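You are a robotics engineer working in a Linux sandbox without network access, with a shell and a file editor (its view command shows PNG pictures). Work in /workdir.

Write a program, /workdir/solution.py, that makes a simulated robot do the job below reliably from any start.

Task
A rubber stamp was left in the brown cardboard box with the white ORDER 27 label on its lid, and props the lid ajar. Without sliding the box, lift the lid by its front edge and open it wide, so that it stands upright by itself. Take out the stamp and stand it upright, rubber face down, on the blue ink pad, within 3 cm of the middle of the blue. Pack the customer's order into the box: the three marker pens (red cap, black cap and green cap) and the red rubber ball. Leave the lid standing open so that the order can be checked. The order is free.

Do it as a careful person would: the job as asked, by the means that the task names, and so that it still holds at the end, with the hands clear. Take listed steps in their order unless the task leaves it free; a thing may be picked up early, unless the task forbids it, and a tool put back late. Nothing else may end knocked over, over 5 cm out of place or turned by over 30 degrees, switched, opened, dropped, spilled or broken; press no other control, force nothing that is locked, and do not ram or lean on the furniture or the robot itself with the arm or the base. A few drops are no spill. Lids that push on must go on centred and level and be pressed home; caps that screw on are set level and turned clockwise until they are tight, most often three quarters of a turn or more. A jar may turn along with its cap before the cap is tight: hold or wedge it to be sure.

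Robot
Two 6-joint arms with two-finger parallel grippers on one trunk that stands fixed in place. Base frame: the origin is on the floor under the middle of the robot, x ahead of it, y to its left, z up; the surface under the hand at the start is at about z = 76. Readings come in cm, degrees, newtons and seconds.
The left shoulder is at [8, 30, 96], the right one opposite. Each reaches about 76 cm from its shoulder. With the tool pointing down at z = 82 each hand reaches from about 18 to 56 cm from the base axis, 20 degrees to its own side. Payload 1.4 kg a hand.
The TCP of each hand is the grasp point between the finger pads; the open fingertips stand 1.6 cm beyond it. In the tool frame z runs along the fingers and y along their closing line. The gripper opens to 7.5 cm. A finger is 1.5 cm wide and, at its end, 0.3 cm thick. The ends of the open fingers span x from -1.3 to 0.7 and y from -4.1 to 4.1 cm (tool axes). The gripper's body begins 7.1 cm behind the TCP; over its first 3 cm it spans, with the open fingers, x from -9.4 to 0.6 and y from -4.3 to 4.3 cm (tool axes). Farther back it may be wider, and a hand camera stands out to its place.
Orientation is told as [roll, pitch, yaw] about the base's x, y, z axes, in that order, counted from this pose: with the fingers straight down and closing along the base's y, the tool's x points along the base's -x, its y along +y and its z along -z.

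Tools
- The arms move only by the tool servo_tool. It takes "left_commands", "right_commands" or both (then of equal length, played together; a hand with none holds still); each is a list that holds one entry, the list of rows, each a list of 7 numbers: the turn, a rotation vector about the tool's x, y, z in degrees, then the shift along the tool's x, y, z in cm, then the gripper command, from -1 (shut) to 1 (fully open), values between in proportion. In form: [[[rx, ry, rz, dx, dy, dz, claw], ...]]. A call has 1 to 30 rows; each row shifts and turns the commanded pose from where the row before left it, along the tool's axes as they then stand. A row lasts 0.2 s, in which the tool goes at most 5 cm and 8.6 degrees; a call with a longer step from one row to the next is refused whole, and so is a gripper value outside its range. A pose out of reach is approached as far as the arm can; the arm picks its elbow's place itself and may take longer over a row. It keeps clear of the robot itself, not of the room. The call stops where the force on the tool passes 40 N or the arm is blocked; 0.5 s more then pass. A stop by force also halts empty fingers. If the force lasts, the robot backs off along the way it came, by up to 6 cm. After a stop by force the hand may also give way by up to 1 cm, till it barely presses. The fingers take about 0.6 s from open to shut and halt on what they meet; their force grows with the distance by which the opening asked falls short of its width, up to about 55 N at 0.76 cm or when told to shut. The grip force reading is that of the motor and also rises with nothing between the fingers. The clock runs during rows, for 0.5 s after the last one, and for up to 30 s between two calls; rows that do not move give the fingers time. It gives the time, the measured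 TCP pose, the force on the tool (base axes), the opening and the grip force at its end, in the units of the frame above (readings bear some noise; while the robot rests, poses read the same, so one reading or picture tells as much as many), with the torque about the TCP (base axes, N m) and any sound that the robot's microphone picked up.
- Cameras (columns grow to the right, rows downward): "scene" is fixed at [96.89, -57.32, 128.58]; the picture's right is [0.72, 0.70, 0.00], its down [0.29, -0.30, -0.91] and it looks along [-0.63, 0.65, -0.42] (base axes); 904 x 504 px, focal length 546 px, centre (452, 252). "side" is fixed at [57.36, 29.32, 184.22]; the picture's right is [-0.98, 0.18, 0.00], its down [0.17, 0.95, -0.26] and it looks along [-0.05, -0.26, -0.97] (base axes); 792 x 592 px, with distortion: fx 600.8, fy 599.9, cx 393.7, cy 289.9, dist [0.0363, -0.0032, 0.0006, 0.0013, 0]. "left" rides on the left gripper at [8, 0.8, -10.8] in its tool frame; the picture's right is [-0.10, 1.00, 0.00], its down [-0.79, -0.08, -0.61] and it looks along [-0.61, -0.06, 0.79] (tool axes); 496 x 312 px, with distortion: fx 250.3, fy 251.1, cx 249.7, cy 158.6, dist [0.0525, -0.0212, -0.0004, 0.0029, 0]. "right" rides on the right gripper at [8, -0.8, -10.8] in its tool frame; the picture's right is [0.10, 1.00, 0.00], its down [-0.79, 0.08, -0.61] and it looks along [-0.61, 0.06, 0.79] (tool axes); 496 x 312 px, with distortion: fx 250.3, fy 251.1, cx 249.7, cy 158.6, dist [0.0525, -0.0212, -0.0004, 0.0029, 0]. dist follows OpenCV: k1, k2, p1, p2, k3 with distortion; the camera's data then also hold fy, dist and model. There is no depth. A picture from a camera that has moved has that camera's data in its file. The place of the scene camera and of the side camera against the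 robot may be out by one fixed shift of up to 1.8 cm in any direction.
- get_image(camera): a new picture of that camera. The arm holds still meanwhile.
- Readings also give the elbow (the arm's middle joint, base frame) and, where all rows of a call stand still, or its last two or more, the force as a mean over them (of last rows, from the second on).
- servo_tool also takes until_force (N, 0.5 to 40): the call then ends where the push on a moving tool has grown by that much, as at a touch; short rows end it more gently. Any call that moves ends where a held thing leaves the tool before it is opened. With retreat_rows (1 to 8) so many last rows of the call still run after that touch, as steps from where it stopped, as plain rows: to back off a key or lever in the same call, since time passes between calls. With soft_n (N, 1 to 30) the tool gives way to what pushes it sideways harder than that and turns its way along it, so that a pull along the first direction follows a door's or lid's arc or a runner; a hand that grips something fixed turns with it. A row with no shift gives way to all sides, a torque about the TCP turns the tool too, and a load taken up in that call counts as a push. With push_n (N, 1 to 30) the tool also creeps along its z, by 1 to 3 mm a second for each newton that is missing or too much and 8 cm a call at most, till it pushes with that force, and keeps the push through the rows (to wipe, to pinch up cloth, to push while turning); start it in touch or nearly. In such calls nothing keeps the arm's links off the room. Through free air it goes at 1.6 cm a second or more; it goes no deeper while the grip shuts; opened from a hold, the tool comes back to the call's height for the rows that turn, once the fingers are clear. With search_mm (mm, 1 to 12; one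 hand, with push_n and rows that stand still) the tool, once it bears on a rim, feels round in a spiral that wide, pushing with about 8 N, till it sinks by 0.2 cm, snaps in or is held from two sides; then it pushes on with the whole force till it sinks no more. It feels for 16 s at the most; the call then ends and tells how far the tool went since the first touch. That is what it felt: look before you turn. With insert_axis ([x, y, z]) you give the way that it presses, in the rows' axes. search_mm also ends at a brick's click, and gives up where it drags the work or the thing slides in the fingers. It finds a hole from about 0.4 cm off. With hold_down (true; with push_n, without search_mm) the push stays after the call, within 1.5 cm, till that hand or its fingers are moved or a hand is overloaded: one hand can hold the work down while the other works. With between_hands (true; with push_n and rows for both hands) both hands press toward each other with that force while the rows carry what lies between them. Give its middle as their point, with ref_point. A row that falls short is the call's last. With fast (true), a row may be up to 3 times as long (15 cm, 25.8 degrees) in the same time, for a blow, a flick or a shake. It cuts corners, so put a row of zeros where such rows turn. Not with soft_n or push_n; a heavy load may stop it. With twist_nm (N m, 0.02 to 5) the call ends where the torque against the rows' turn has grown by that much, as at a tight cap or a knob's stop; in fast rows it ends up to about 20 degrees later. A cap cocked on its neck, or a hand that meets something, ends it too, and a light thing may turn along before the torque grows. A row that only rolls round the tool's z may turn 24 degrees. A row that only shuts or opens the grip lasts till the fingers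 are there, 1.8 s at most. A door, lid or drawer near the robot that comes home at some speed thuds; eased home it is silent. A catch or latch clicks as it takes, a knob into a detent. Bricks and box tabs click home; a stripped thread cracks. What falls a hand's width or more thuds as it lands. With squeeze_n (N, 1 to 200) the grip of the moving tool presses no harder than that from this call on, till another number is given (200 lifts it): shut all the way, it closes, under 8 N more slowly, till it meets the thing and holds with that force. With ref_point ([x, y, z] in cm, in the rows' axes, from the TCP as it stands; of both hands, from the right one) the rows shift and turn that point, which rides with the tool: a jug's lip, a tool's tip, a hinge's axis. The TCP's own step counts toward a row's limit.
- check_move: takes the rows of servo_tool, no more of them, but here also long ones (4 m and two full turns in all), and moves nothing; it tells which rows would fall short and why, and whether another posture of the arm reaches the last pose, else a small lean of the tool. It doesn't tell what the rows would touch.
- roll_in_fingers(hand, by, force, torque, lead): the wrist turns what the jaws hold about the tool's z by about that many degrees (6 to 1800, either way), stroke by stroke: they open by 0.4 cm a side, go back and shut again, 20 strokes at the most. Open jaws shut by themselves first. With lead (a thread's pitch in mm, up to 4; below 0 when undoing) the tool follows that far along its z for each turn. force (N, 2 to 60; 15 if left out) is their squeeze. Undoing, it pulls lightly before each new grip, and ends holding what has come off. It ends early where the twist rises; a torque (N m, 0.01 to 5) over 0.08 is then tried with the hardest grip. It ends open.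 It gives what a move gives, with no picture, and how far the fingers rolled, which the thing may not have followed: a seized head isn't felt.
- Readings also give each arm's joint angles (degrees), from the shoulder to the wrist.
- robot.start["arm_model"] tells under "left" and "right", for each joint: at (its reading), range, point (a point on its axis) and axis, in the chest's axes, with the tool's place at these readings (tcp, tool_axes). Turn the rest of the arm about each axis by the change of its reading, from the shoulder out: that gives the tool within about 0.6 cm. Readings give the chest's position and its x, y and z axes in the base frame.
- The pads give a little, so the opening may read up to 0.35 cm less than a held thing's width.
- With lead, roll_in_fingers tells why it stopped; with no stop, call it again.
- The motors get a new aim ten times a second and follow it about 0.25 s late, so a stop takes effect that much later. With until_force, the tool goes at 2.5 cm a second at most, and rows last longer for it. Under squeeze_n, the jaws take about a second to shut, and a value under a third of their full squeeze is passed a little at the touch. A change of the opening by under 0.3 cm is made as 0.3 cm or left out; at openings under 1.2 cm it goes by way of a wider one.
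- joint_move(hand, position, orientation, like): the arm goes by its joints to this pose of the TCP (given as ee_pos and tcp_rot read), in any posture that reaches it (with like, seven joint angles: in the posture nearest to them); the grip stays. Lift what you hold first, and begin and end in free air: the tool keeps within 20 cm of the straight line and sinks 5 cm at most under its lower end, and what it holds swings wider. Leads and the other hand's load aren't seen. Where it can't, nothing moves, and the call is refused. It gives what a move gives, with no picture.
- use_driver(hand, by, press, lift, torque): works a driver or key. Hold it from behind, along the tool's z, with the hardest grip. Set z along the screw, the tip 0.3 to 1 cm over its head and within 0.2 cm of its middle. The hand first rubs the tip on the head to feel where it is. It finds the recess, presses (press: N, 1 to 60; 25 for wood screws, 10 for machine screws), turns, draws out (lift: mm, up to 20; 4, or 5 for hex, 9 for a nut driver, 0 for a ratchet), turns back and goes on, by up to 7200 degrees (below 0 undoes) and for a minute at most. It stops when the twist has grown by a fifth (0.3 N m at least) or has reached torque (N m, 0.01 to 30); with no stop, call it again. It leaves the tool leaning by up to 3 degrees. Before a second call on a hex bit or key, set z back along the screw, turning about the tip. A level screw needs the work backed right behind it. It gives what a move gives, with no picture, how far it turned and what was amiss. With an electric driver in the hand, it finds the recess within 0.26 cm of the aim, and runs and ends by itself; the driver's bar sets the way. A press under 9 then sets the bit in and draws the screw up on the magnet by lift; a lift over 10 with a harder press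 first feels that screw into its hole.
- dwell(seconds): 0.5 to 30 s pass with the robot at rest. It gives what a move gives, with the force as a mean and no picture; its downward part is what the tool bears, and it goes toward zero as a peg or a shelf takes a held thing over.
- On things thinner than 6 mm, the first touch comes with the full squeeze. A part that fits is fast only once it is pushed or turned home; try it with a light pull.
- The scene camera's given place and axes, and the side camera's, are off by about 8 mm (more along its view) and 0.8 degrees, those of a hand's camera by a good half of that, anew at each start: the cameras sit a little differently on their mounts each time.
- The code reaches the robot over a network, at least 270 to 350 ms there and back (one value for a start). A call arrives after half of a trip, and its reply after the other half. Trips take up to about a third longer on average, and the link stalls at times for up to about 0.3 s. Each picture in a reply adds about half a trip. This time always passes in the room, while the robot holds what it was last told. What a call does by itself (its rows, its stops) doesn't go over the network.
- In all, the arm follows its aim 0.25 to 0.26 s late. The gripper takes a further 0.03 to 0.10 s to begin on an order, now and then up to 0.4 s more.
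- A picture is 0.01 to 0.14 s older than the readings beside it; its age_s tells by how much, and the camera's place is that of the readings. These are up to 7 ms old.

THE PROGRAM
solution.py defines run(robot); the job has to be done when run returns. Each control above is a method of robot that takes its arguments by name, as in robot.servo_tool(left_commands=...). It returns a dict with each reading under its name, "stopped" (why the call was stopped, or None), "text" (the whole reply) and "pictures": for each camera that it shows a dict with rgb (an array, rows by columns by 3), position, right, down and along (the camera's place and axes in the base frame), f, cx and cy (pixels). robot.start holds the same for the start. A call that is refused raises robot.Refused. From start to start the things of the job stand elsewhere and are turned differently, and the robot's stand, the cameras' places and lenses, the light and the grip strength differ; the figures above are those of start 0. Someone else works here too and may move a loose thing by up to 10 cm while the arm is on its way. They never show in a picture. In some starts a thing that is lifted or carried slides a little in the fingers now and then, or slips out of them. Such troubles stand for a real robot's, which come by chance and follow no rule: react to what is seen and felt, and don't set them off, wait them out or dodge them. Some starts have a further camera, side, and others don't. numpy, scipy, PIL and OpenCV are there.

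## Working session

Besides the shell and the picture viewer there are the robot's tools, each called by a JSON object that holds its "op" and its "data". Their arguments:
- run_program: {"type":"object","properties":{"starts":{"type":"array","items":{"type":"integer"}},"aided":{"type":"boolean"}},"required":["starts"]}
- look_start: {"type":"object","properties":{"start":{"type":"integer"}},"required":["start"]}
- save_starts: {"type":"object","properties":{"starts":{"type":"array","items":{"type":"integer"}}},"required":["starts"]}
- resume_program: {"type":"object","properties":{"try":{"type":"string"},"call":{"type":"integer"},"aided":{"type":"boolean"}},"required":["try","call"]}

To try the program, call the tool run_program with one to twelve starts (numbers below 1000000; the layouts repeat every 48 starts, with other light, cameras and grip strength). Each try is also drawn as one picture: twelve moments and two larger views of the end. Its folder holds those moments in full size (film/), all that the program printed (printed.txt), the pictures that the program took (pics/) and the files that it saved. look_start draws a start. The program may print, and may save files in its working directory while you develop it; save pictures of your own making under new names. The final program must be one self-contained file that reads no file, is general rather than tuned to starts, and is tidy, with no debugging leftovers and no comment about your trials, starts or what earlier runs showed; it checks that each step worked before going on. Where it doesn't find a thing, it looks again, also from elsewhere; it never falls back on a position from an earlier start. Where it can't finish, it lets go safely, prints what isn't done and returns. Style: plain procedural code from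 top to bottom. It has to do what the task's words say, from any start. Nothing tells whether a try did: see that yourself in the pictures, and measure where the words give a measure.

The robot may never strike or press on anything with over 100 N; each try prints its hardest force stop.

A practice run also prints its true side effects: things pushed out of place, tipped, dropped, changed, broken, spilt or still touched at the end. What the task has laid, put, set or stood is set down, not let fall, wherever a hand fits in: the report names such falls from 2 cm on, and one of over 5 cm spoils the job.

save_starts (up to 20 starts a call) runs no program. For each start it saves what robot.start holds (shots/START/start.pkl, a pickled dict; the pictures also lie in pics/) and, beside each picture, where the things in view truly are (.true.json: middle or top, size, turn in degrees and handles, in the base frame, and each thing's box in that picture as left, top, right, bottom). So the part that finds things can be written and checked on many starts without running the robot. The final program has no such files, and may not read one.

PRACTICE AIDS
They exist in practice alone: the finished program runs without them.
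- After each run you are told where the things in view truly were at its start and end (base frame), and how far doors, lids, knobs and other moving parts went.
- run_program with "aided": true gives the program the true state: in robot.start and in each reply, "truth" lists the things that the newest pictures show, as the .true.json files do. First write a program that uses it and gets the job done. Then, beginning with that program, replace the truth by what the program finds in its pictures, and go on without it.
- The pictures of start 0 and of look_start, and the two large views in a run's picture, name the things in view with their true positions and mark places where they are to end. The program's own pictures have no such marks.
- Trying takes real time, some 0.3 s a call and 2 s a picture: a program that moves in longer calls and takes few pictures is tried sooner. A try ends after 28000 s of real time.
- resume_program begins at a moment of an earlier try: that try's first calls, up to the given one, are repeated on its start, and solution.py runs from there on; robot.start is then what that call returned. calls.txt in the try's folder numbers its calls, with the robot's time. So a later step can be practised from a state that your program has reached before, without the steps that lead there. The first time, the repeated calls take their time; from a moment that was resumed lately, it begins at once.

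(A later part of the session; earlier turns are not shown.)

```bash
cd /workdir; ls; ls runs | tail -20; wc -l src/*.py solution.py
```

```text
dev
pics
runs
shots
solution.py
src
start0
021_start172
021_start220
022_start0
022_start12
022_start2
022_start28
022_start4
022_start7
023_start144
023_start145
023_start146
023_start147
023_start148
023_start149
023_start150
023_start151
023_start152
023_start153
023_start154
023_start155
   172 src/a_geom.py
   256 src/b_move.py
    82 src/c_cam.py
   138 src/d_box.py
   200 src/e_calib.py
   280 src/f_things.py
   226 src/g_lid.py
   183 src/h_plan.py
   189 src/i_look.py
   222 src/j_carry.py
   126 src/z_run.py
  2056 solution.py
  4130 total
```

```bash
cd /workdir; cat src/f_things.py src/i_look.py
```

```text
# ---------------------------------------------------------------- finding things in pictures
# A shape is a list of outline samples (where the colour changes), spots of known colour, and balls that fill it.

PENS = ('red pen', 'black pen', 'green pen')
ORDER = ('ball',) + PENS
KNOB_HEIGHT, PAD_HEIGHT, TRAY_FLOOR = 6.2, 1.45, 0.2

# Least and greatest log(red/green), log(blue/green), log(red/blue) and log(green) of a colour.
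COLOURS = {'white': ((-0.1, -0.12, -0.13, 4.2), (0.1, 0.1, 0.16, 9)),
           'red': ((0.33, -0.25, 0.3, 0), (9, 0.2, 9, 9)),
           'green': ((-9, -9, -0.4, 0), (-0.14, -0.12, 0.3, 9)),
           'black': ((-0.09, -0.11, -0.13, 0), (0.12, 0.12, 0.16, 4.85)),
           'ball': ((0.2, -9, 0.45, 0), (9, 0.25, 9, 9)),
           'blue': ((-9, 0.2, -9, 0), (-0.1, 9, -0.42, 9)),
           'wood': ((0.16, -0.8, 0.41, 0), (0.6, -0.21, 1.3, 9)),
           'card': ((0.02, -0.45, 0.15, 0), (0.35, -0.1, 0.7, 9))}

# How a colour stands out from the ground: two sets of weights for the log colours, and the most that any other
# edge counts.
CONTRASTS = {'white': (0, 0, 4, -5, 0, 5, -1), 'red': (3, -3, 0) * 2 + (-1,), 'green': (-3, 6, -3) * 2 + (-1,),
             'black': (0,) * 6 + (1,), 'ball': (4, -2, -2, 0, -0.8, -0.8, -1), 'blue': (-3.5, 0, 3.5) * 2 + (-1,),
             'wood': (5, 0, -5) * 2 + (0.7,), 'card': (0,) * 6 + (1,)}


def round_edge(colour, axis, stations, turns=(0, 180), bulge=0.0):
    """Outline samples of a round part at (distance along the axis, radius); turn 90 is the axis' end."""
    return [np.r_[np.multiply(axis, t), axis, r, np.radians(turn), bulge, np.zeros(6), CONTRASTS[colour]]
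            for t, r in stations for turn in turns]


def straight_edge(colour, a, b, spacing, faces=(0, 0, 0, 0, 0, 0)):
    """Samples of an edge; with the normals of its two faces, it counts only where it bounds the view of the part."""
    P, D, _ = wire([(a, b, UP)], spacing)
    return [np.r_[p, d, 0, 0, 0, faces, CONTRASTS[colour]] for p, d in zip(P, D)]


def brick_edges(colour, middle, half, spacing):
    rows, axes = [], np.eye(3)
    for i, j, k in ((0, 1, 2), (1, 2, 0), (2, 0, 1)):
        for a, b in itertools.product((-1, 1), repeat=2):
            centre = middle + (a * axes[j] + b * axes[k]) * half
            if half[i] > 0.5:
                faces = np.r_[a * axes[j], b * axes[k]]
                rows += straight_edge(colour, centre - axes[i] * half, centre + axes[i] * half, spacing, faces)
    return rows


def make_shape(outline, spots, balls=(), rests=(), yaws=(0,), plain=1.0):
    """Rests are the turns and heights in which the thing can lie; plain is the share of it sure to show its colour."""
    return {'outline': np.array(outline), 'spots': [(colour, np.array(P, float)) for colour, P in spots],
            'balls': np.array(balls, float), 'rests': rests, 'yaws': np.array(yaws, float), 'plain': plain}


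def pen_shape(colour):
    """x runs along the pen towards its cap."""
    x = [1, 0, 0]
    outline = (round_edge('white', x, [(t, 0.87) for t in np.linspace(-5.4, 1.5, 7)])
               + round_edge('white', x, [(-5.9, 0)], (270, 270), 0.87)
               + round_edge('white', x, [(2.0, 0)], (90, 90), 0.9)
               + round_edge(colour, x, [(t, 0.93) for t in (2.7, 3.7, 4.7, 5.7)])
               + round_edge(colour, x, [(5.85, 0.9)], (60, 120)))
    spots = [('white', [(t, 0, 0.4) for t in (0, -1.2, -3.5, -4.6, 1)]),
             (colour, [(t, 0, 0.3) for t in (3, 3.8, 4.6, 5.4, 6)])]
    return make_shape(outline, spots, [(t, 0, 0, 0.92) for t in np.linspace(-5.85, 5.85, 11)],
                      [(np.eye(3), 0.9)], range(0, 360, 10))


def stamp_shape():
    """The origin is the middle of the knob, z runs from the rubber to the knob and x along the labelled block."""
    outline = (round_edge('wood', UP, [(0, 1.53)], range(-22, 203, 22))
               + round_edge('wood', UP, [(-1.4, 1.2), (-2.3, 0.85), (-3.3, 0.7)])
               + brick_edges('wood', np.array([0, 0, -5.12]), np.array([3.0, 1.42, 0.72]), 1.1))
    spots = [('wood', [(0, 0, 0), (0.6, 0, 0), (-0.6, 0, 0), (0, 0.6, 0), (0, -0.6, 0), (0, 0, -1.5)]),
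             ('wood or white', [(x, y, -4.6) for x in (-2.2, -1.2, 1.2, 2.2) for y in (-0.7, 0.7)])]
    balls = [(0, 0, 0, 1.55), (0, 0, -1.5, 1.2), (0, 0, -3, 0.8)]
    balls += [(x, y, -5.3, 0.9) for x in (-2.2, -0.75, 0.75, 2.2) for y in (-0.6, 0.6)]
    rests = [(np.eye(3), KNOB_HEIGHT), (rot([90, 0, 0]), 1.52), (rot([0, 109, 0]), 1.52)]
    return make_shape(outline, spots, balls, rests, range(0, 360, 15))


def tray_shape():
    x, y, z = TRAY_FRONT, TRAY_HALF, TRAY_WALL
    edges = [([x, -10, 0], [x, 10, 0])]
    for k in (-1, 1):
        edges += [([x, k * 2.4, z], [x, k * 10.2, z]), ([-19.5, k * y, z - 0.15], [-2.7, k * y, z - 0.15]),
                  ([-22.5, k * y, 0], [-1.5, k * y, 0]), ([x, k * y, 0.3], [x, k * y, z - 0.5]),
                  ([-2.2, k * y, 5.1], [-0.4, k * y, 1])]
    return make_shape([row for a, b in edges for row in straight_edge('card', a, b, 1.5)],
                      [('card', [(u, v, 2) for u in (-21, -15, -9, -3) for v in (-8.5, 0, 8.5)])])


def lid_shape():
    edges = [([LID_FRONT, -11, LID_TOP], [LID_FRONT, 11, LID_TOP]), (LID_EDGE - [0, 9.3, 0], LID_EDGE + [0, 9.3, 0])]
    for k in (-1, 1):
        corner = LID_CORNER * [1, k, 1]
        edges += [([LID_FRONT, k * LID_HALF, LID_TOP], [-8, k * LID_HALF, LID_TOP]),
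                  ([-21.7, k * LID_SKIRT, 0.41], [-8, k * LID_SKIRT, 0.41]), (LID_EDGE + [0, k * 9.6, 0], corner),
                  ([-21.7, k * LID_SKIRT, 0.41], corner), (corner, [LID_FRONT, k * LID_HALF, LID_TOP])]
    return make_shape([row for a, b in edges for row in straight_edge('card', a, b, 1.3)],
                      [('card', [(-23, y, z) for y in (-9, -6, 0, 6, 9) for z in (1.5, 5.5)])])


SHAPES = {name: pen_shape(name.split()[0]) for name in PENS}
SHAPES['stamp'], SHAPES['tray'], SHAPES['lid'] = stamp_shape(), tray_shape(), lid_shape()
SHAPES['ball'] = make_shape(round_edge('ball', [0.6, 0.64, 0.48], [(0, 2.25)], range(0, 360, 15)),
                            [('ball', 1.9 * unit(list(itertools.product((-1, 0, 1), repeat=3))))],
                            [(0, 0, 0, 2.25)], [(np.eye(3), 2.25)], plain=0.45)
SHAPES['pad'] = make_shape(brick_edges('blue', np.zeros(3), np.array([4.8, 2.9, 0.02]), 1.0),
                           [('blue', [(x, y, 0) for x in (0, -3.5, 3.5) for y in (0, -1.8, 1.8)])],
                           (), [(np.eye(3), PAD_HEIGHT)], range(0, 180, 10))


def screened(blocks, origin, P):
    """Which points lie behind a block, seen from the origin."""
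    behind = np.zeros(P.shape[:-1], bool)
    P = P - 0.7 * unit(P - origin)
    for T, half, rounding in blocks:
        a, half = apply(T, origin), half + rounding
        d = apply(T, P) - a + 1e-9
        near, far = (-half * np.sign(d) - a) / d, (half * np.sign(d) - a) / d
        behind |= np.maximum(near.max(-1), 0) < np.minimum(far.min(-1), 1)
    return behind


def overlaps(balls, origins, P):
    """Which lines of sight through the points meet one of the balls."""
    centres = balls[:, :3] - origins
    along = unit(P - origins) @ np.swapaxes(centres, -1, -2)
    return ((centres ** 2).sum(-1)[:, None] - along ** 2 < balls[:, 3] ** 2).any(-1)


def colours_at(cam, P):
    """Balanced log colours at points (poses by samples), and which of them the picture shows."""
    if 'log' not in cam:
        gain = np.exp(-np.median(S['casts'].get(cam['name'], [np.zeros(3)]), 0))
        cam['log'] = np.log(np.minimum(cam['rgb'] * gain, 255 * gain.min()) + 12).astype(np.float32)
    uv = project(cam, P).astype(np.float32)
    found = [cv2.remap(cam['log'], part[..., 0], part[..., 1], cv2.INTER_LINEAR)
             for part in np.array_split(uv, len(uv) // 30000 + 1)]
    return np.concatenate(found), in_view(cam, uv, 1)


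def has_colour(L, colour):
    features = L @ np.array([[1, -1, 0], [0, -1, 1], [1, 0, -1], [0, 1, 0]]).T
    margins = [np.minimum(features - low, high - features).min(-1)
               for low, high in map(COLOURS.get, colour.split(' or '))]
    return np.clip(0.5 + np.max(margins, 0) / 0.06, 0, 1)


def judge(cam, shape, T, step, screens):
    """For poses T: the score, the share of the outline in view, how well that is marked, and the worst colour match."""
    rows, origin = shape['outline'], cam['T'][:3, 3]
    columns = np.split(rows, [3, 6, 7, 8, 9, 12, 15, 18, 21], axis=1)
    centre, axis, radius, turn, bulge, one, two, first, second, most = columns
    sight = centre - apply(inv(T), origin[None])
    step = np.maximum(step, 1.3 * np.linalg.norm(sight, axis=-1, keepdims=True) / cam['K'][0, 0])
    sight = unit(sight)
    side = unit(np.cross(axis, sight))
    out = np.cos(turn) * side + np.sin(turn) * np.cross(sight, side)
    out *= np.where((out * (one + two)).sum(-1, keepdims=True) < 0, -1, 1)
    counts = (sight * one).sum(-1) * (sight * two).sum(-1) <= 0
    edge = centre + radius * out + bulge * np.cross(axis, side)
    if shape is SHAPES['stamp']:
        counts &= ~overlaps(shape['balls'], apply(inv(T), origin[None]), edge + 0.35 * out)
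    (inner, shown), (outer, beside) = (colours_at(cam, apply(T, edge + k * step * out)) for k in (-1, 1))
    shown &= beside & counts & ~screened(screens, origin, apply(T, edge))
    change = inner - outer
    plain = np.abs(change).mean(-1) * 4 + np.abs(change[..., 0] - change[..., 2]) * 4
    contrasts = [(change * first).sum(-1), (change * second).sum(-1), np.minimum(plain, most[:, 0])]
    marked = np.max(contrasts, 0).clip(-0.5, 1)
    score = (np.where(shown, marked, 0.35) * counts).sum(1) / counts.sum(1)
    worst = np.ones(len(T))
    for colour, P in shape['spots']:
        L, seen = colours_at(cam, apply(T, P))
        seen &= ~screened(screens, origin, apply(T, P))
        match = np.minimum(np.where(seen, has_colour(L, colour), 0.45).mean(1) / shape['plain'], 1)
        score += 0.7 * match / len(shape['spots'])
        worst = np.minimum(worst, match)
    return score, shown.sum(1) / counts.sum(1), (marked * shown).sum(1) / np.maximum(shown.sum(1), 1), worst


def scores(cam, shape, T, step, screens):
    """The scores of many poses, worked out in portions."""
    return np.concatenate([judge(cam, shape, part, step, screens)[0] for part in np.array_split(T, len(T) // 2000 + 1)])


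def sharpen(cam, shape, poses, spread, screens, step=0.45):
    """Close in on the best of poses(x), starting round x = 0; returns the pose and its verdict."""
    x, spread = np.zeros(len(spread)), np.array(spread, float)
    for _ in range(8):
        tries = x + spread * PICK.normal(size=(160, len(x)))
        best = tries[np.argsort(-judge(cam, shape, poses(tries), step, screens)[0])[:14]]
        x, spread, step = best.mean(0), 0.3 * spread + 0.7 * best.std(0), max(0.13, 0.8 * step)
    T = poses(x[None])
    return T[0], [v[0] for v in judge(cam, shape, T, 0.35, screens)]


def ring(centre, radius):
    return centre + np.vstack([np.zeros(3), rot(np.arange(0, 360, 30)[:, None] * UP) @ [radius, 0, 0]])


def slid(T):
    """Poses near T, shifted in x and y and turned about the vertical."""
    return lambda x: pose(rot(x[:, 2:] * UP) @ T[:3, :3], T[:3, 3] + x * [1, 1, 0])


def in_tray(P, margin=0.0):
    Q = apply(inv(S['box']), P)
    return (Q[..., 0] > TRAY_FRONT + margin) & (Q[..., 0] < -margin) & (np.abs(Q[..., 1]) < TRAY_HALF - margin)


def near_box(P):
    """Which places lie in the part of the bench where things are looked for."""
    Q = apply(inv(S['box']), P)[..., :2]
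    return ((Q > [-42, -41]) & (Q < [15, 72])).all(-1)


def support(P):
    """Height of what a thing stands on at these places."""
    z = TABLE + TRAY_FLOOR * in_tray(P)
    if 'pad' in S['things']:
        z = z + PAD_HEIGHT * (np.abs(apply(inv(S['things']['pad']), P)[..., :2]) < [5.5, 3.6]).all(-1)
    return z


def screens_for(cam, name=None):
    """What may stand between this camera and the thing that is looked for."""
    screens = box_blocks() + [b for hand in SIDE if hand != cam['hand'] for b in arm_blocks(hand)]
    screens += [b for tall in ('stamp', 'ball') if tall != name and tall in S['things']
                for b in thing_blocks(tall, S['things'][tall])]
    for hand in SIDE:
        if S[hand]['holds'] not in (None, name):
            screens += thing_blocks(S[hand]['holds'], where(hand) @ inv(S[hand]['grip']))
    return screens


def convincing(verdict, share, marked=0.84, colour=0.55):
    return verdict[1] > share and verdict[2] > marked and verdict[3] > colour


def find(cam, name, centre, reach, share=0.55):
    """The pose of a thing that rests within reach of the centre, or None.

    A wide search asks for a better match. What is out of view is not held against the thing's last pose."""
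    shape, screens, last = SHAPES[name], screens_for(cam, name), S['things'].get(name)
    steps = np.arange(-reach, reach + 0.1, 0.5)
    grid = np.stack(np.broadcast_arrays(centre[0] + steps[:, None], centre[1] + steps, 0.0), -1).reshape(-1, 3)
    allowed = near_box(grid)
    for spot in [] if cam['hand'] else S['empty'].get(name, []):
        allowed &= np.linalg.norm(grid[:, :2] - spot[:2], axis=1) > 4
    grid = grid[allowed]
    ground, found = (TABLE if name == 'pad' else support(grid)), []
    for R, height in shape['rests'] if len(grid) else ():
        grid[:, 2] = ground + height
        L, shown = colours_at(cam, grid[:, None] + ring(np.zeros(3), {'pad': 2.5, 'ball': 1.2}.get(name, 0))[::3])
        P = grid[((has_colour(L, shape['spots'][0][0]) > 0.5) & shown).any(1) | (reach < 3)]
        T = pose(rot(shape['yaws'][:, None] * UP) @ R, P[:, None]).reshape(-1, 4, 4)
        if name in PENS and last is not None and reach < 3:
            T = T[T[:, :3, 0] @ last[:3, 0] > 0]
        for colour, spots in shape['spots'][::-1]:
            if len(T):
                L, shown = colours_at(cam, apply(T, spots[::2]))
                T = T[np.where(shown, has_colour(L, colour), 0.5).mean(1) > 0.45 * shape['plain']]
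        if not len(T):
            continue
        T = T[PICK.permutation(len(T))[:30000]]
        score = scores(cam, shape, T, 0.5, screens)
        for _ in range(2):
            best = T[score.argmax()]
            if score.max() > 0.75:
                found.append(sharpen(cam, shape, slid(best), (0.4, 0.4, 6), screens))
            score[np.linalg.norm(T[:, :3, 3] - best[:3, 3], axis=1) < 2] = 0
    if last is not None:
        found.append(sharpen(cam, shape, slid(last), (0.35, 0.35, 3), screens))
        found[-1][1][0] += 1.04 - found[-1][1][1]
    found.sort(key=lambda f: -f[1][0] - 0.05 * f[0][2, 2])
    found and dbg('find', name, cam['name'], *[(T[:3, 3].round(1), round(yaw_of(T)), np.array(v)) for T, v in found[:1]])  # dbg
    return next((T for T, verdict in found if convincing(verdict, share, *((0.72, 0.4) if reach < 3 else ()))), None)


# ---------------------------------------------------------------- looking round

def nearest_hand(P):
    return min(SIDE, key=lambda hand: np.linalg.norm(P - arm_root(hand)))


def view(hand, target, points, distances=(24, 36), variety=0):
    """A picture of the points from as steep as can be, taken with this hand; variety asks for another side."""
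    far = max(0.0, np.linalg.norm((target - arm_root(hand))[:2]) - 60)
    T, shown = viewpoints(hand, target, points, (distances[0] + far / 2, distances[1] + far))
    if not len(T):
        return look(hand)
    eyes = (T @ eye(hand))[:, :3, 3]
    sight = unit(eyes - target)
    way = np.abs(joints(hand, T) - read_joints(hand)).max(1)
    merit = 100 * shown + 45 * sight[:, 2] + 25 * variety * sight[:, 1] - way / 8
    best = max(np.argsort(-merit)[:80], key=lambda k: merit[k] - 100 * screened(box_blocks(), eyes[k], points).mean())
    if width(hand) < OPEN - 0.3:
        set_fingers(hand, OPEN)
    if not attempt(travel, hand, T[best]):
        recover()
    return look(hand)


def outline_of(name):
    return apply(S['things'][name], SHAPES[name]['outline'][:, :3])


def track(cam, name, share):
    """A known thing's pose in this picture, or None. A flat view tells little about distance, so that is kept."""
    last = S['things'][name]
    sight = unit((last - cam['T'])[:3, 3])
    trust, away = min(1.6 * sight[2] ** 2, 1.0), unit(sight * [1, 1, 0])
    T = find(cam, name, last[:3, 3], 2.5, share)
    if T is None:
        return find(cam, name, last[:3, 3], 13, 0.7) if trust > 0.5 else None
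    farther = (T - last)[:3, 3] @ away
    if abs(farther) > 2.5 or abs(T[2, 2] - last[2, 2]) > 0.5 and name == 'stamp':
        return T if trust > 0.5 else None
    if name == 'stamp' and trust < 0.5:
        T = pose(last[:3, :3], T[:3, 3])
    return shifted(T, (trust - 1) * farther * away)


def refresh(cam, wanted, names=None):
    """Update the things that this picture shows at or near their places; returns whether it shows the wanted one."""
    shown = []
    for name in names or list(S['things']):
        last = S['things'][name]
        sight = cam['T'][:3, 3] - last[:3, 3]
        close = np.linalg.norm(sight) < 70 * unit(sight)[2]
        if name == wanted or (close and in_view(cam, project(cam, outline_of(name))).mean() > 0.7):
            T = track(cam, name, 0.4 if name == wanted else 0.7)
            if T is not None and gone_from(name, T, last) < 2.5:
                S['bench'].append(T[:3, 3])
            if T is not None and (name != 'pad' or name == wanted or gone_from(name, T, last) > 1.5):
                S['things'][name] = T
                shown.append(name)
    return wanted in shown


def discover(cam, names, centre, reach):
    for name in names:
        T = None if name in S['things'] else find(cam, name, centre, reach, 0.65)
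        if T is not None:
            S['things'][name] = T


def confirm(name, hand=None):
    """Look at a thing from close by, and forget it if it is not there. A new place must show in two views."""
    P = S['things'][name][:3, 3]
    for turn, variety in enumerate((0, 2, -2, 0)):
        hand = hand if hand and turn < 2 else nearest_hand(P)
        park(other(hand))
        cam = view(hand, P, np.vstack([ring(P, 8), outline_of(name)]), variety=variety)
        if refresh(cam, name):
            last, P = P, S['things'][name][:3, 3]
            if np.linalg.norm((P - last)[:2]) < 3.5:
                return True
    S['empty'].setdefault(name, []).append(P)
    del S['things'][name]
    return False


def within_reach(P):
    return np.linalg.norm((P - arm_root(nearest_hand(P)))[:2]) < 76


def survey(names):
    """Find things that are not known: in the open tray, then with the fixed cameras, then by going over the bench."""
    def missing():
        return [name for name in names if name not in S['things']]

    def scan(x, y, radius, reach, variety):
        P = apply(S['box'], [x, y, 1])
        if missing() and (S['lid'] > LID_RAISED or not in_tray(P)):
            hand = nearest_hand(P)
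            park(other(hand))
            discover(view(hand, P, ring(P, radius), (28, 40), -SIDE[hand] * variety), missing(), P, reach)
    for variety in (0, 1):
        scan(TRAY_FRONT / 2, 0, 9, 13, variety)
        for camera_name in sorted(S['fixed'], reverse=True) if missing() else ():
            park_both()
            cam = look(camera_name)
            for name in missing():
                discover(cam, [name], apply(S['box'], [-15, 10, 0]), 60)
                if name in S['things'] and not within_reach(S['things'][name][:3, 3]):
                    del S['things'][name]
        for x, y in ((-24, -20), (-26, 24), (-24, 48), (-32, 0), (-6, 26), (-6, -22), (-4, 50), (-22, 64)):
            scan(x, y, 13, 28, variety)
    return missing()


def tray_in(cam, reach, marked=0.84):
    """The box frame from the open tray in a picture, searched within reach of its last place, or None."""
    shape, screens = SHAPES['tray'], screens_for(cam)[len(tray_blocks()):]
    middle, steps = pose(np.eye(3), [TRAY_FRONT / 2, 0, 0]), np.arange(-reach, reach + 0.1, 0.75)
    turns = np.linspace(-2 * reach, 2 * reach, int(reach) + 1)
    T = slid(S['box'] @ middle)(np.array(list(itertools.product(steps, steps, turns)))) @ inv(middle)
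    best = T[scores(cam, shape, T, 0.55, screens).argmax()]
    T, verdict = sharpen(cam, shape, lambda x: slid(best @ middle)(x) @ inv(middle), (0.4, 0.4, 1.5), screens)
    dbg('tray', cam['name'], reach, untwist(inv(S['box']) @ T)[2:5], np.array(verdict))
    return T if verdict[1] > (0.5 if reach else 0.25) and verdict[2] > marked else None


def box_shift(B):
    corners = [[x, y, 0] for x in (TRAY_FRONT, 0) for y in (-TRAY_HALF, TRAY_HALF)]
    return np.linalg.norm(apply(B, corners) - apply(S['box'], corners), axis=1).max()


def move_box(B):
    """Note a new place of the box and of what is in it."""
    for name, T in S['things'].items():
        if in_tray(T[:3, 3]):
            S['things'][name] = B @ inv(S['box']) @ T
    S['box'] = B


def follow_tray():
    """Note a new place of the tray if the fixed cameras clearly show one; returns whether they did."""
    cams = []
    for name in sorted(S['fixed'], reverse=True):
        cams.append(look(name))
        B = tray_in(cams[-1], 0, 0.74)
        if B is not None and box_shift(B) < 1.8:
            return False
    for cam in cams:
        B = tray_in(cam, 12)
        if B is not None and box_shift(B) > 2:
            move_box(B)
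            return True
    return False


def lidded_box_in(cam):
    """The box frame from the nearly shut box in a picture, or None."""
    fit, B = spot_box(cam)
    if fit is None:
        return None
    B = cam['T'] @ inv(fit['T']) @ B
    middle = apply(B @ hinge(LID_AJAR), LABEL_MIDDLE)
    sight = middle - cam['T'][:3, 3]
    shift = sight * (S['box'][2, 3] - B[2, 3]) / sight[2]
    return level(*(B[:3, 3] + shift)[:2], yaw_of(B), S['box'][2, 3])


def relocate_box():
    """Find the box and the angle of its lid afresh."""
    def pictures():
        for name in sorted(S['fixed'], reverse=True):
            yield look(name)
        for variety in (0, 1, -1):
            middle = apply(S['box'], [-14, 0, 5])
            yield view(nearest_hand(middle), middle, ring(middle, 17), (34, 48), variety)
    park_both()
    for cam in pictures():
        B = lidded_box_in(cam) if S['lid'] < 60 else None
        if B is not None:
            S['box'], S['lid'] = B, LID_AJAR
            if cam['hand']:
                return
        else:
            B = tray_in(cam, 12)
            if B is not None:
                S['box'] = B
                return check_lid(nearest_hand(B[:3, 3]))
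    raise Trouble('the box is not to be seen')
```

```bash
cd /workdir; cat src/z_run.py src/j_carry.py
```

```text
# ---------------------------------------------------------------- the job

def take_over(robot):
    start = robot.start
    S.clear()
    S.update(robot=robot, reply=start, box=None, lid=LID_AJAR, misses=dict.fromkeys(SHAPES, 0), brush=0.5,
             things={}, empty={}, casts={}, bench=[],
             free=[np.array(start[hand + '_ee_pos'], float) for hand in SIDE],
             fixed={name: np.zeros(6) for name in start['pictures'] if name not in SIDE})
    for hand in SIDE:
        cam = camera(start['pictures'][hand])
        S[hand] = {'offset': np.zeros(6), 'base': np.zeros(3), 'opening': OPEN, 'holds': None,
                   'lens': cam, 'pictures': [cam['rgb']]}
        S[hand]['seat'] = inv(read_tool(start, hand)) @ cam['T']
        rebase(hand, 0.0)
        fit_mount(hand)


def measure_up():
    """Find the box and calibrate arms and cameras on it; it must stand still meanwhile."""
    S['views'] = []
    find_box()
    park_both()
    for hand in ('left', 'right'):
        calibrate(hand)
        park(hand)
    for name in sorted({cam['name'] for cam, _, _ in S['views']} - set(SIDE)):
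        B = lidded_box_in(look(name))
        dbg('still', name, B is not None and box_shift(B))
        if B is not None and box_shift(B) > 2:
            raise Trouble('the box has been moved')


def prepare():
    for _ in range(3):
        if attempt(measure_up):
            survey(('pad',) + ORDER)
            return
        recover()
    raise Trouble('the box cannot be measured')


def done(name):
    """Whether a thing, as last seen, is where it belongs."""
    T = S['things'].get(name)
    if T is None or (name == 'stamp' and 'pad' not in S['things']):
        return False
    if name == 'stamp':
        return T[2, 2] > 0.9 and np.linalg.norm((T - S['things']['pad'])[:2, 3]) < 2.0
    return in_tray(outline_of(name), -0.5).all()


def locate(name):
    """Find a thing and make sure of it from close by."""
    for _ in range(4):
        if survey([name]):
            break
        if confirm(name):
            return
    raise Trouble('the %s is not to be seen' % name)


def see_to(name):
    if name == 'stamp':
        locate('pad')
    locate(name)
    if not done(name):
        bring(name)


def move_things(failures):
    for _ in range(35):
        left = [name for name in failures if not done(name) and failures[name] < 7]
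        if not left:
            return
        name = min(left, key=lambda name: failures[name] // 2)
        if not attempt(see_to, name):
            failures[name] += 1
            recover()


def inspect():
    """Look over the finished work once more."""
    follow_tray()
    for name in ('pad', 'stamp'):
        if name in S['things']:
            confirm(name)
    middle = apply(S['box'], [TRAY_FRONT / 2, 0, 1])
    hand = nearest_hand(middle)
    park(other(hand))
    cam = view(hand, middle, ring(middle, 9))
    for name in ORDER:
        if name in S['things'] and not refresh(cam, name, [name]):
            confirm(name)
    check_lid(hand)


def left_undone():
    jobs = {'open the lid wide': S['lid'] >= LID_UPRIGHT, 'stand the stamp on the pad': done('stamp')}
    jobs.update({'pack the ' + name: done(name) for name in ORDER})
    return [job for job, finished in jobs.items() if not finished]


def do_job():
    prepare()
    failures = dict.fromkeys(('stamp',) + ORDER, 0)
    for _ in range(3):
        if S['lid'] < LID_UPRIGHT:
            open_lid()
        move_things(failures)
        if not attempt(inspect):
            recover()
        elif not left_undone():
            return


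def run(robot):
    take_over(robot)
    attempt(do_job)
    recover()
    undone = left_undone()
    if undone:
        print('Not done:', ', '.join(undone))
    else:
        print('The lid stands open, the stamp is on the pad and the order is packed.')
    dbg('undone', undone)
# ---------------------------------------------------------------- picking up and setting down

def gone_from(name, A, B):
    """How far the ends of a thing lie apart in two poses."""
    ends = [[0, 0, 0]] + [[0, 0, -KNOB_HEIGHT]] * (name == 'stamp') + [[6, 0, 0], [-6, 0, 0]] * (name in PENS)
    return np.linalg.norm(apply(A, ends) - apply(B, ends), axis=1).max()


def grasp_moved(name, grasp, A, B):
    """The grasp, planned for a thing at A, carried over to the thing at B."""
    if name in PENS:
        return B @ inv(A) @ grasp
    return shifted(grasp, B[:3, 3] - A[:3, 3])


def reach_for(name):
    """Bring a hand round a thing, following it with the hand camera; returns the plan.

    If the thing seems to have moved, it is looked at from above. Where that shows it in its old place,
    the next approach takes only small corrections from its close pictures."""
    def anything_moved():
        return any(gone_from(n, T, S['things'].get(n, T)) > 1.5 for n, T in planned_for.items()
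                   if n == name or np.linalg.norm((S['things'].get(n, T) - plan['grasp'])[:3, 3]) < 14)

    def grasp():
        return grasp_moved(name, plan['grasp'], planned_for[name], S['things'][name])

    def look_from_above():
        if not confirm(name, hand):
            raise Trouble('the %s is not where it was' % name)

    def still_there():
        seen = refresh(look(hand), name)
        if false_alarm and anything_moved():
            S['things'].update(planned_for)
        return false_alarm or (seen and not anything_moved())
    seen_by, false_alarm = nearest_hand(S['things'][name][:3, 3]), False
    for _ in range(6):
        plan, planned_for = plan_move(name), dict(S['things'])
        hand = plan['hand']
        dbg('plan', name, hand, plan['goal'], plan['cost'], plan['opening'], 'tilt', np.degrees(np.arccos(-plan['grasp'][2, 2])))
        if hand != seen_by:
            seen_by = hand
            look_from_above()
            if anything_moved():
                continue
        park(other(hand))
        if width(hand) < OPEN - 0.3:
            set_fingers(hand, OPEN)
        travel(hand, stand_off(grasp()))
        if still_there():
            must(glide(hand, backed(grasp(), 3.2), 0.9, opening=plan['opening']))
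            settle(hand, backed(grasp(), 3.2), 0.4, 2)
            if still_there():
                must(glide(hand, grasp(), 0.6))
                settle(hand, grasp(), (0.5, 0.5, 0.4 if name in PENS else 0.25), 3)
                dbg('at', (where(hand) - grasp())[:3, 3])
                return plan
            must(glide(hand, stand_off(plan['grasp'])))
        look_from_above()
        false_alarm = gone_from(name, planned_for[name], S['things'][name]) < 1.5
    raise Trouble('the %s cannot be got between the fingers' % name)


def holding(hand, name):
    return GRIPS[name][2][0] < width(hand) < GRIPS[name][2][1]


def centred(name, G):
    """A thing's pose in the tool frame once the fingers have closed on it."""
    G = shifted(G, [0, -G[1, 3], 0])
    if name in PENS:
        G[:3, :3] = rot(np.degrees(np.cross(G[:3, 0], unit(G[:3, 0] * [1, 0, 1])))) @ G[:3, :3]
    return G


def pick_up(hand, name):
    """For a pen the fingertips go right down to the surface, and after a miss a little more firmly."""
    arm, T = S[hand], S['things'][name]
    if name in PENS:
        gap = apply(where(hand), FINGERTIPS)[:, 2].min() - support(T[:3, 3])
        must(glide(hand, shifted(aimed(hand), -(max(gap, 0) + 0.1 + 0.4 * min(S['misses'][name], 2)) * UP), 0.4))
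    set_fingers(hand, 0, squeeze_n=GRIPS[name][3])
    dbg('closed', width(hand), S['reply'][hand + '_finger_force'], 'tips', apply(where(hand), FINGERTIPS)[:, 2].min() - TABLE)
    if not holding(hand, name):
        S['misses'][name] += 1
        raise Trouble('the fingers have missed the %s' % name)
    arm['holds'], arm['grip'] = name, inv(centred(name, inv(where(hand)) @ T))
    del S['things'][name]
    rebase(hand)
    must(glide(hand, shifted(aimed(hand), lift_height(T[:3, 3]) * UP), 0.8))


def check_grip(hand, cam):
    """See how the thing now sits between the fingers; returns whether it has slid."""
    arm, name = S[hand], S[hand]['holds']
    if not holding(hand, name):
        raise Trouble('the %s has slipped out of the fingers' % name)
    tool, pivot = where(hand), pose(np.eye(3), GRIPS[name][0])
    turns = [0] if name == 'ball' else range(-42, 43, 3)
    x = np.array(list(itertools.product(np.arange(-12, 13) / 5, np.arange(-6, 10) / 5, turns)))
    T = tool @ pivot @ pose(rot(x[:, 2:] * [0, 1, 0]), x[:, [0, 0, 1]] * [1, 0, 1]) @ inv(pivot) @ inv(arm['grip'])
    score, *verdict = judge(cam, SHAPES[name], T, 0.22, [])
    size = np.linalg.norm(x * [1, 1, 0.08], axis=1)
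    best, verdict = np.argmax(score - 0.1 * size), np.transpose([score] + verdict)
    dbg('grip', name, width(hand), x[best], verdict[best], verdict[size.argmin()])
    if score[best] < score[size.argmin()] + (0.35 if name in PENS else 0.2) or not convincing(verdict[best], 0.35, 0.8):
        return False
    arm['grip'] = inv(T[best]) @ tool
    return True


def follow_pad(cam):
    """Note a new place of the pad if this picture or a fixed camera shows one; returns whether it did."""
    last = S['things']['pad']
    if find(cam, 'pad', last[:3, 3], 1, 0.25) is not None:
        return False
    for name in sorted(S['fixed'], reverse=True):
        T = find(look(name), 'pad', last[:3, 3], 13, 0.5)
        if T is not None:
            moved = gone_from('pad', T, last) > 1.5
            S['things']['pad'] = T if moved else last
            return moved
    return False


def underside(hand, T):
    """Height of the lowest point of the load at a tool pose."""
    balls = load_of(hand)
    return (apply(T, balls[:, :3])[:, 2] - balls[:, 3]).min()


def put_down(hand, goal):
    """Carry what the hand holds to the goal, or to the bench if its grip does not allow that, and let go."""
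    arm, name = S[hand], S[hand]['holds']
    check_grip(hand, look(hand))
    for _ in range(5):
        for place in (goal, 'bench'):
            ways = placings(hand, name, place, where(hand) @ inv(arm['grip']), arm['grip'][None], np.zeros(1),
                            width(hand) + LET_GO + 0.2)
            if ways:
                break
        else:
            raise Trouble('no place to set down the %s' % name)
        tool, target = ways[0][2:]
        dbg('place', name, place, ways[0][0], untwist(inv(S['box']) @ target)[2:], 'tilt', np.degrees(np.arccos(-tool[2, 2])))
        over = shifted(tool, lift_height(target[:3, 3]) * UP)
        travel(hand, over, 2.0)
        cam = look(hand)
        if not (check_grip(hand, cam) or (place == 'tray' and follow_tray()) or (place == 'pad' and follow_pad(cam))):
            break
    ground = support(target[:3, 3])
    tool = above_ground(shifted(tool, (ground + 0.1 - underside(hand, tool)) * UP), width(hand), ground, 0.15)[0]
    must(glide(hand, shifted(tool, UP), 0.7))
    settle(hand, shifted(tool, UP), (0.45, 0.45, 0.25), 3)
    must(glide(hand, tool, 0.3))
    dbg('down', (where(hand) - tool)[:3, 3])
    let_go(hand)
    height = ground + SHAPES[name]['rests'][0][1]
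    S['things'][name] = target if name == 'stamp' else level(*target[:2, 3], yaw_of(target), height)
    must(glide(hand, over, 0.7))
    return place


def let_go(hand):
    set_fingers(hand, min(width(hand) + LET_GO, OPEN))
    wait(0.5)
    S[hand]['holds'] = None


def back_off(hand):
    """After a step has failed: set down what is still held, get clear and park."""
    name = S[hand]['holds']
    wait(0.5)
    rebase(hand)
    if name is not None and holding(hand, name):
        if not attempt(put_down, hand, 'bench') and S[hand]['holds'] and holding(hand, name):
            lower_load(hand)
    S[hand]['holds'] = None
    if width(hand) < 4:
        set_fingers(hand, width(hand) + LET_GO)
    T = where(hand)
    ways = [end for end in (backed(T, 7), stand_off(T), shifted(T, 7 * UP)) if slack(hand, end) > 0]
    if ways and clearance(hand, T, width(hand), scene_blocks()) < 3:
        room = [clearance(hand, line(T, end), width(hand), scene_blocks()).clip(None, 2).mean() for end in ways]
        glide(hand, ways[np.argmax(room)], 0.8)


def recover():
    """Bring both hands empty to their parking places, as far as that can be done."""
    for hand in SIDE:
        attempt(back_off, hand)
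    if not attempt(park_both):
        for hand in SIDE:
            attempt(rise_and_park, hand)


def rise_and_park(hand):
    for lift in ((12, 4), (6, 10), (2, 14)):
        T = raised(hand, where(hand), *lift)
        if T is not None and where(hand)[2, 3] < TABLE + 30 and attempt(glide, hand, T):
            break
    park(hand)


def lower_load(hand):
    """Set the load down right where it is."""
    T = where(hand)
    drop = underside(hand, T) - support(T[:3, 3])
    follow(hand, line(T, shifted(T, -drop * UP), 0.5), until_force=12)
    let_go(hand)


def bring(name):
    """Move a thing to its goal or a step nearer to it, and look at where it has come to rest."""
    park_both()
    plan = reach_for(name)
    pick_up(plan['hand'], name)
    put_down(plan['hand'], plan['goal'])
    confirm(name)
```

```bash
cd /workdir; ls runs/023_start151 runs/023_start151/pics | head -120; cat runs/023_start151/printed.txt; cat src/g_lid.py
```

```text
runs/023_start151:
calls.txt
film
film.png
pics
printed.txt
solution.py

runs/023_start151/pics:
000_left.json
000_left.png
000_right.json
000_right.png
000_scene.json
000_scene.png
000_side.json
000_side.png
001_scene.json
001_scene.png
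002_side.json
002_side.png
008_left.json
008_left.png
010_left.json
010_left.png
013_left.json
013_left.png
015_left.json
015_left.png
018_left.json
018_left.png
020_left.json
020_left.png
024_right.json
024_right.png
027_right.json
027_right.png
029_right.json
029_right.png
032_right.json
032_right.png
034_right.json
034_right.png
037_right.json
037_right.png
040_scene.json
040_scene.png
041_side.json
041_side.png
044_side.json
044_side.png
045_scene.json
045_scene.png
049_right.json
049_right.png
051_right.json
051_right.png
055_right.json
055_right.png
067_right.json
067_right.png
068_scene.json
068_scene.png
069_side.json
069_side.png
073_left.json
073_left.png
077_right.json
077_right.png
079_right.json
079_right.png
085_left.json
085_left.png
087_left.json
087_left.png
090_left.json
090_left.png
095_left.json
095_left.png
099_left.json
099_left.png
109_left.json
109_left.png
112_left.json
112_left.png
116_right.json
116_right.png
118_right.json
118_right.png
120_right.json
120_right.png
126_right.json
126_right.png
128_right.json
128_right.png
131_right.json
131_right.png
132_side.json
132_side.png
141_right.json
141_right.png
144_left.json
144_left.png
148_right.json
148_right.png
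150_right.json
150_right.png
152_right.json
152_right.png
158_right.json
158_right.png
160_right.json
160_right.png
161_side.json
161_side.png
172_right.json
172_right.png
175_right.json
175_right.png
178_right.json
The lid stands open, the stamp is on the pad and the order is packed.
# ---------------------------------------------------------------- what is in the way

def tray_blocks():
    B, up = S['box'], TRAY_WALL / 2
    return [block(B, [TRAY_FRONT, 0, up], [0.15, TRAY_HALF, up])] + [
        block(B, [TRAY_FRONT / 2, k * TRAY_HALF, up], [-TRAY_FRONT / 2, 0.15, up]) for k in (-1, 1)]


def box_blocks():
    return tray_blocks() + [block(S['box'] @ hinge(S['lid']), [-12.2, 0, 3.2], [12.2, LID_SKIRT - 0.3, 3.0])]


def thing_blocks(name, T):
    """Packed things count as a little thinner, since a finger may brush them."""
    if name == 'stamp':
        return [block(T, [0, 0, 0], [0, 0, 0], 1.55), block(T, [0, 0, -2.5], [0, 0, 1.5], 1.0),
                block(T, [0, 0, -5.3], [3.1, 1.6, 0.9])]
    if name == 'pad':
        return [block(T, [0, 0, -0.6], [5.5, 3.6, 0.75])]
    brush = S['brush'] * in_tray(T[:3, 3])
    length, radius = (0, 2.25) if name == 'ball' else (5.9, 0.95)
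    return [block(T, [0, 0, 0], [length, 0, 0], radius - brush)]


def scene_blocks(*without):
    """The box, the loose things, and walls round the part of the bench that is known to be free."""
    B = S['box']
    if B is None:
        return []
    y = np.array([(inv(B) @ T)[1, 3] for T in S['things'].values()])
    free = np.r_[apply(inv(B), S['free'])[:, 1], -21, 21]
    low, high = np.r_[free - 14, y - 9].min(), np.r_[free, y].max() + 18
    walls = [block(B, [0, low - 20, 30], [33, 20, 30]), block(B, [0, high + 20, 30], [22, 20, 30]),
             block(B, [30, 0, 6], [20, 60, 6])]
    loose = [b for name, T in S['things'].items() if name not in without for b in thing_blocks(name, T)]
    return walls + box_blocks() + loose


def load_of(hand):
    """What the hand holds, as balls in the tool frame."""
    if S[hand]['holds'] is None:
        return None
    balls = SHAPES[S[hand]['holds']]['balls']
    return np.c_[apply(inv(S[hand]['grip']), balls[:, :3]), balls[:, 3]]


# ---------------------------------------------------------------- opening the lid
# The open gripper lies on its side. Its lower finger lifts the front edge, then presses the inside of the lid
# back to the stop, from where the fold springs back to about upright.

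LID_RAISED, LIFTED, LID_UPRIGHT, LID_WELL_BACK = 55.0, 68.0, 82.0, 89.0
LID_INSIDE = np.array([-20.3, 0.0, 6.4])


def finger_pose(B, heading, tilt, roll, point, depth):
    """Tool pose with the inner face of the lower finger at a point of the box frame, depth cm from its tip."""
    R = B[:3, :3] @ tool_axes(heading, tilt, roll)
    return pose(R, apply(B, point) - R @ [0.0, -np.sign(R[2, 1]) * OPEN / 2, 1.6 - depth])


def hook_pose(B, hook, angle, depth, drop=0.0):
    along, *axes = hook
    return finger_pose(B, *axes, apply(hinge(angle), LID_EDGE + [0, along, 0]) - drop * UP, depth)


def push_pose(B, hook, angle):
    along, *axes = hook
    return finger_pose(B, *axes, apply(hinge(angle), LID_INSIDE + [0, along, 0]), 0.0)


def hook_depth(angle):
    """The tray's wall leaves the fingertip little room until it is above it; after a miss it goes a little deeper."""
    return np.interp(angle, [14, 25, 68], [0.9, 1.6, 2.3]) + 0.15 * min(S['misses']['lid'], 3)


def lift_path(B, hook, first, last, step):
    angles = np.linspace(first, last, int(np.ceil((last - first) / step)) + 1)
    return np.array([hook_pose(B, hook, a, hook_depth(a)) for a in angles])


def plan_hook(angle):
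    """The hand, the way of hooking and the way of pushing that open the lid widest with room to spare."""
    B, plans, loose = S['box'], [], [b for name, T in S['things'].items() for b in thing_blocks(name, T)]
    for hand, along, roll in itertools.product(SIDE, (-7.5, -4, 0, 4, 7.5), (-90, 90)):
        hooks, pushes = [], []
        for heading, tilt in itertools.product((-20, -10, 0, 10, 20), (68, 72, 76)):
            hook = along, heading, tilt, roll
            path = np.concatenate([[hook_pose(B, hook, angle, -5, -0.5)], lift_path(B, hook, angle, LIFTED, 15)])
            room, clear = slack(hand, path).min(), clearance(hand, path[:2], OPEN, loose).min()
            if room > 2 and clear > 0.3:
                hooks.append((min(room, 10) / 4 + 2 * min(clear, 1.5) - abs(heading) / 8 - abs(tilt - 76) / 5, hook))
        for heading, tilt in itertools.product((-20, -10, 0, 10, 20), (76, 82, 88, 94)) if hooks else ():
            push, angles = (along, heading, tilt, roll), np.arange(76, LID_WIDE + 0.1)
            reached = angles[slack(hand, np.array([push_pose(B, push, a) for a in angles])) > 2]
            if len(reached):
                pushes.append((reached.max() - abs(heading) / 30 - abs(tilt - 80) / 30, push, reached.max()))
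        if pushes:
            plans.append((max(hooks)[0] + max(pushes)[0] - abs(along) / 6, hand, max(hooks)[1]) + max(pushes)[1:])
    if not plans:
        raise Trouble('the front edge of the lid is out of reach')
    return max(plans)[1:]


def lid_angle(cams, low=0, high=100):
    """The lid's angle that the pictures support best."""
    angles = np.arange(low, high, 0.5)
    T, evidence = np.array([S['box'] @ hinge(a) for a in angles]), 0
    for cam in cams:
        screens = tray_blocks() + [b for hand in SIDE if hand != cam['hand'] for b in arm_blocks(hand)]
        _, share, marked, colour = judge(cam, SHAPES['lid'], T, 0.4, screens)
        evidence = evidence + share * (marked - 0.5) + 0.3 * colour
    return angles[np.convolve(evidence, [1, 2, 1], 'same').argmax()]


def box_from_close(hand, angle):
    """The box as this hand's camera finds it from where the hand is now."""
    cam = look(hand)
    fit = fit_box(cam, S['box'], box_wire(angle, 0.4), 0.7, 1.2)
    dbg('close', fit and (fit['count'], round(fit['share'], 2), untwist(inv(cam['T']) @ fit['T'])))
    if fit is None or fit['share'] < 0.62 or fit['count'] < 50:
        raise Trouble('the box is not where it was')
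    return cam['T'] @ inv(fit['T']) @ S['box']


def hook_and_lift(hand, hook, angle):
    """Get the lower finger under the front edge and raise it; returns the box frame as seen from close."""
    B = S['box']
    travel(hand, hook_pose(B, hook, angle, -5, -0.5))
    for depth in (-1.4, hook_depth(angle)):
        if angle < 20:
            B = box_from_close(hand, angle)
        goal = hook_pose(B, hook, angle, depth, 0.6 if angle < 20 else 1.2)
        rebase(hand)
        must(glide(hand, goal, 0.5))
        settle(hand, goal, (0.15, 0.5, 0.3), 3)
    if angle < 14:
        must(follow(hand, lift_path(B, hook, angle - 1.5, 20, 1.0)))
        risen = lid_angle([look(hand)], 3, 26)
        dbg('risen', risen)
        if risen < 15:
            S['misses']['lid'] += 1
            glide(hand, hook_pose(B, hook, 20, -5))
            raise Trouble('the finger has missed the edge of the lid')
        angle = 22
    must(follow(hand, lift_path(B, hook, angle - 2, LIFTED, 2.0)))
    return B


def swing_lid():
    hand, hook, push, widest = plan_hook(S['lid'])
    dbg('hook', hand, hook, push, widest)
    set_fingers(hand, OPEN)
    B = hook_and_lift(hand, hook, S['lid'])
    must(glide(hand, push_pose(B, push, LIFTED), 0.8))
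    must(follow(hand, [push_pose(B, push, a) for a in np.linspace(LIFTED, widest, int(widest - LIFTED) // 2 + 2)]))
    wait(2)
    S['lid'] = widest - 12
    must(glide(hand, push_pose(B, push, max(widest - 16, LIFTED)), 0.5))
    must(glide(hand, shifted(aimed(hand), -13 * B[:3, 0])))
    return hand


def nudge_path(hand, along, heading, tilt):
    """Tool poses in which the shut fingertips meet the edge of the raised lid and take it back as far as they reach."""
    B, angles = S['box'], np.arange(LID_WIDE, min(S['lid'] - 7, 86), -2.0)[::-1]
    R = B[:3, :3] @ tool_axes(heading, tilt, 0)
    path = pose(R, [apply(B @ hinge(a), LID_EDGE + [0, along, 0]) - R @ [-0.7, 0, 1.5] for a in angles])
    path = np.concatenate([shifted(path[:1], -5 * B[:3, 0]), path])
    return path[np.minimum.accumulate(slack(hand, path)) > 0]


def nudge_lid():
    """Push a lid that has not stayed well back by its edge, which is nearer than its inside."""
    def merit(way):
        path, (hand, along, heading, tilt) = nudge_path(*way), way
        room = slack(hand, path).min(initial=8)
        return 6 * len(path) + room / 2 - abs(along) / 3 - abs(heading) / 10 - abs(tilt - 80) / 10
    way = max(itertools.product(SIDE, (-8.5, -4, 0, 4, 8.5), (-20, -10, 0, 10, 20), (80, 88, 96)), key=merit)
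    hand, path = way[0], nudge_path(*way)
    if len(path) < 4:
        raise Trouble('the edge of the raised lid is out of reach')
    dbg('nudge', way, len(path), slack(hand, path).min())
    park(other(hand))
    set_fingers(hand, 0, squeeze_n=20)
    travel(hand, path[0])
    must(glide(hand, path[1], 0.8))
    settle(hand, path[1], 0.3, 2)
    must(follow(hand, path[2:]))
    wait(2)
    must(glide(hand, path[0], 0.8))
    return hand


def check_lid(hand):
    """Measure the lid's angle with the fixed cameras and a hand camera."""
    B = S['box']
    points = np.vstack([apply(B @ hinge(a), SHAPES['lid']['outline'][::4, :3]) for a in (S['lid'], 45)])
    S['lid'] = lid_angle([view(hand, apply(B, [-7, 0, 16]), points, (34, 48))] + [look(name) for name in S['fixed']])
    dbg('lid', S['lid'])


def leave_lid(hand):
    """Draw a hand that is within the lid's swing straight back out of it."""
    wait(1)
    x, y, z = (inv(S['box']) @ where(hand))[:3, 3]
    if abs(y) < LID_SKIRT + 3 and np.hypot(x, z) < 29:
        rebase(hand)
        glide(hand, shifted(where(hand), -min(x + np.sqrt(29 ** 2 - z ** 2), 20) * S['box'][:3, 0]), 0.8)


def open_lid():
    nudges = 0
    for _ in range(7):
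        step = swing_lid if S['lid'] < LID_RAISED else nudge_lid
        nudges += step is nudge_lid
        if not attempt(lambda: check_lid(step())):
            for hand in SIDE:
                attempt(leave_lid, hand)
            recover()
            relocate_box()
        if S['lid'] >= (LID_WELL_BACK if nudges < 2 else LID_UPRIGHT):
            return
    if S['lid'] < 75:
        raise Trouble('the lid does not stay open')
```

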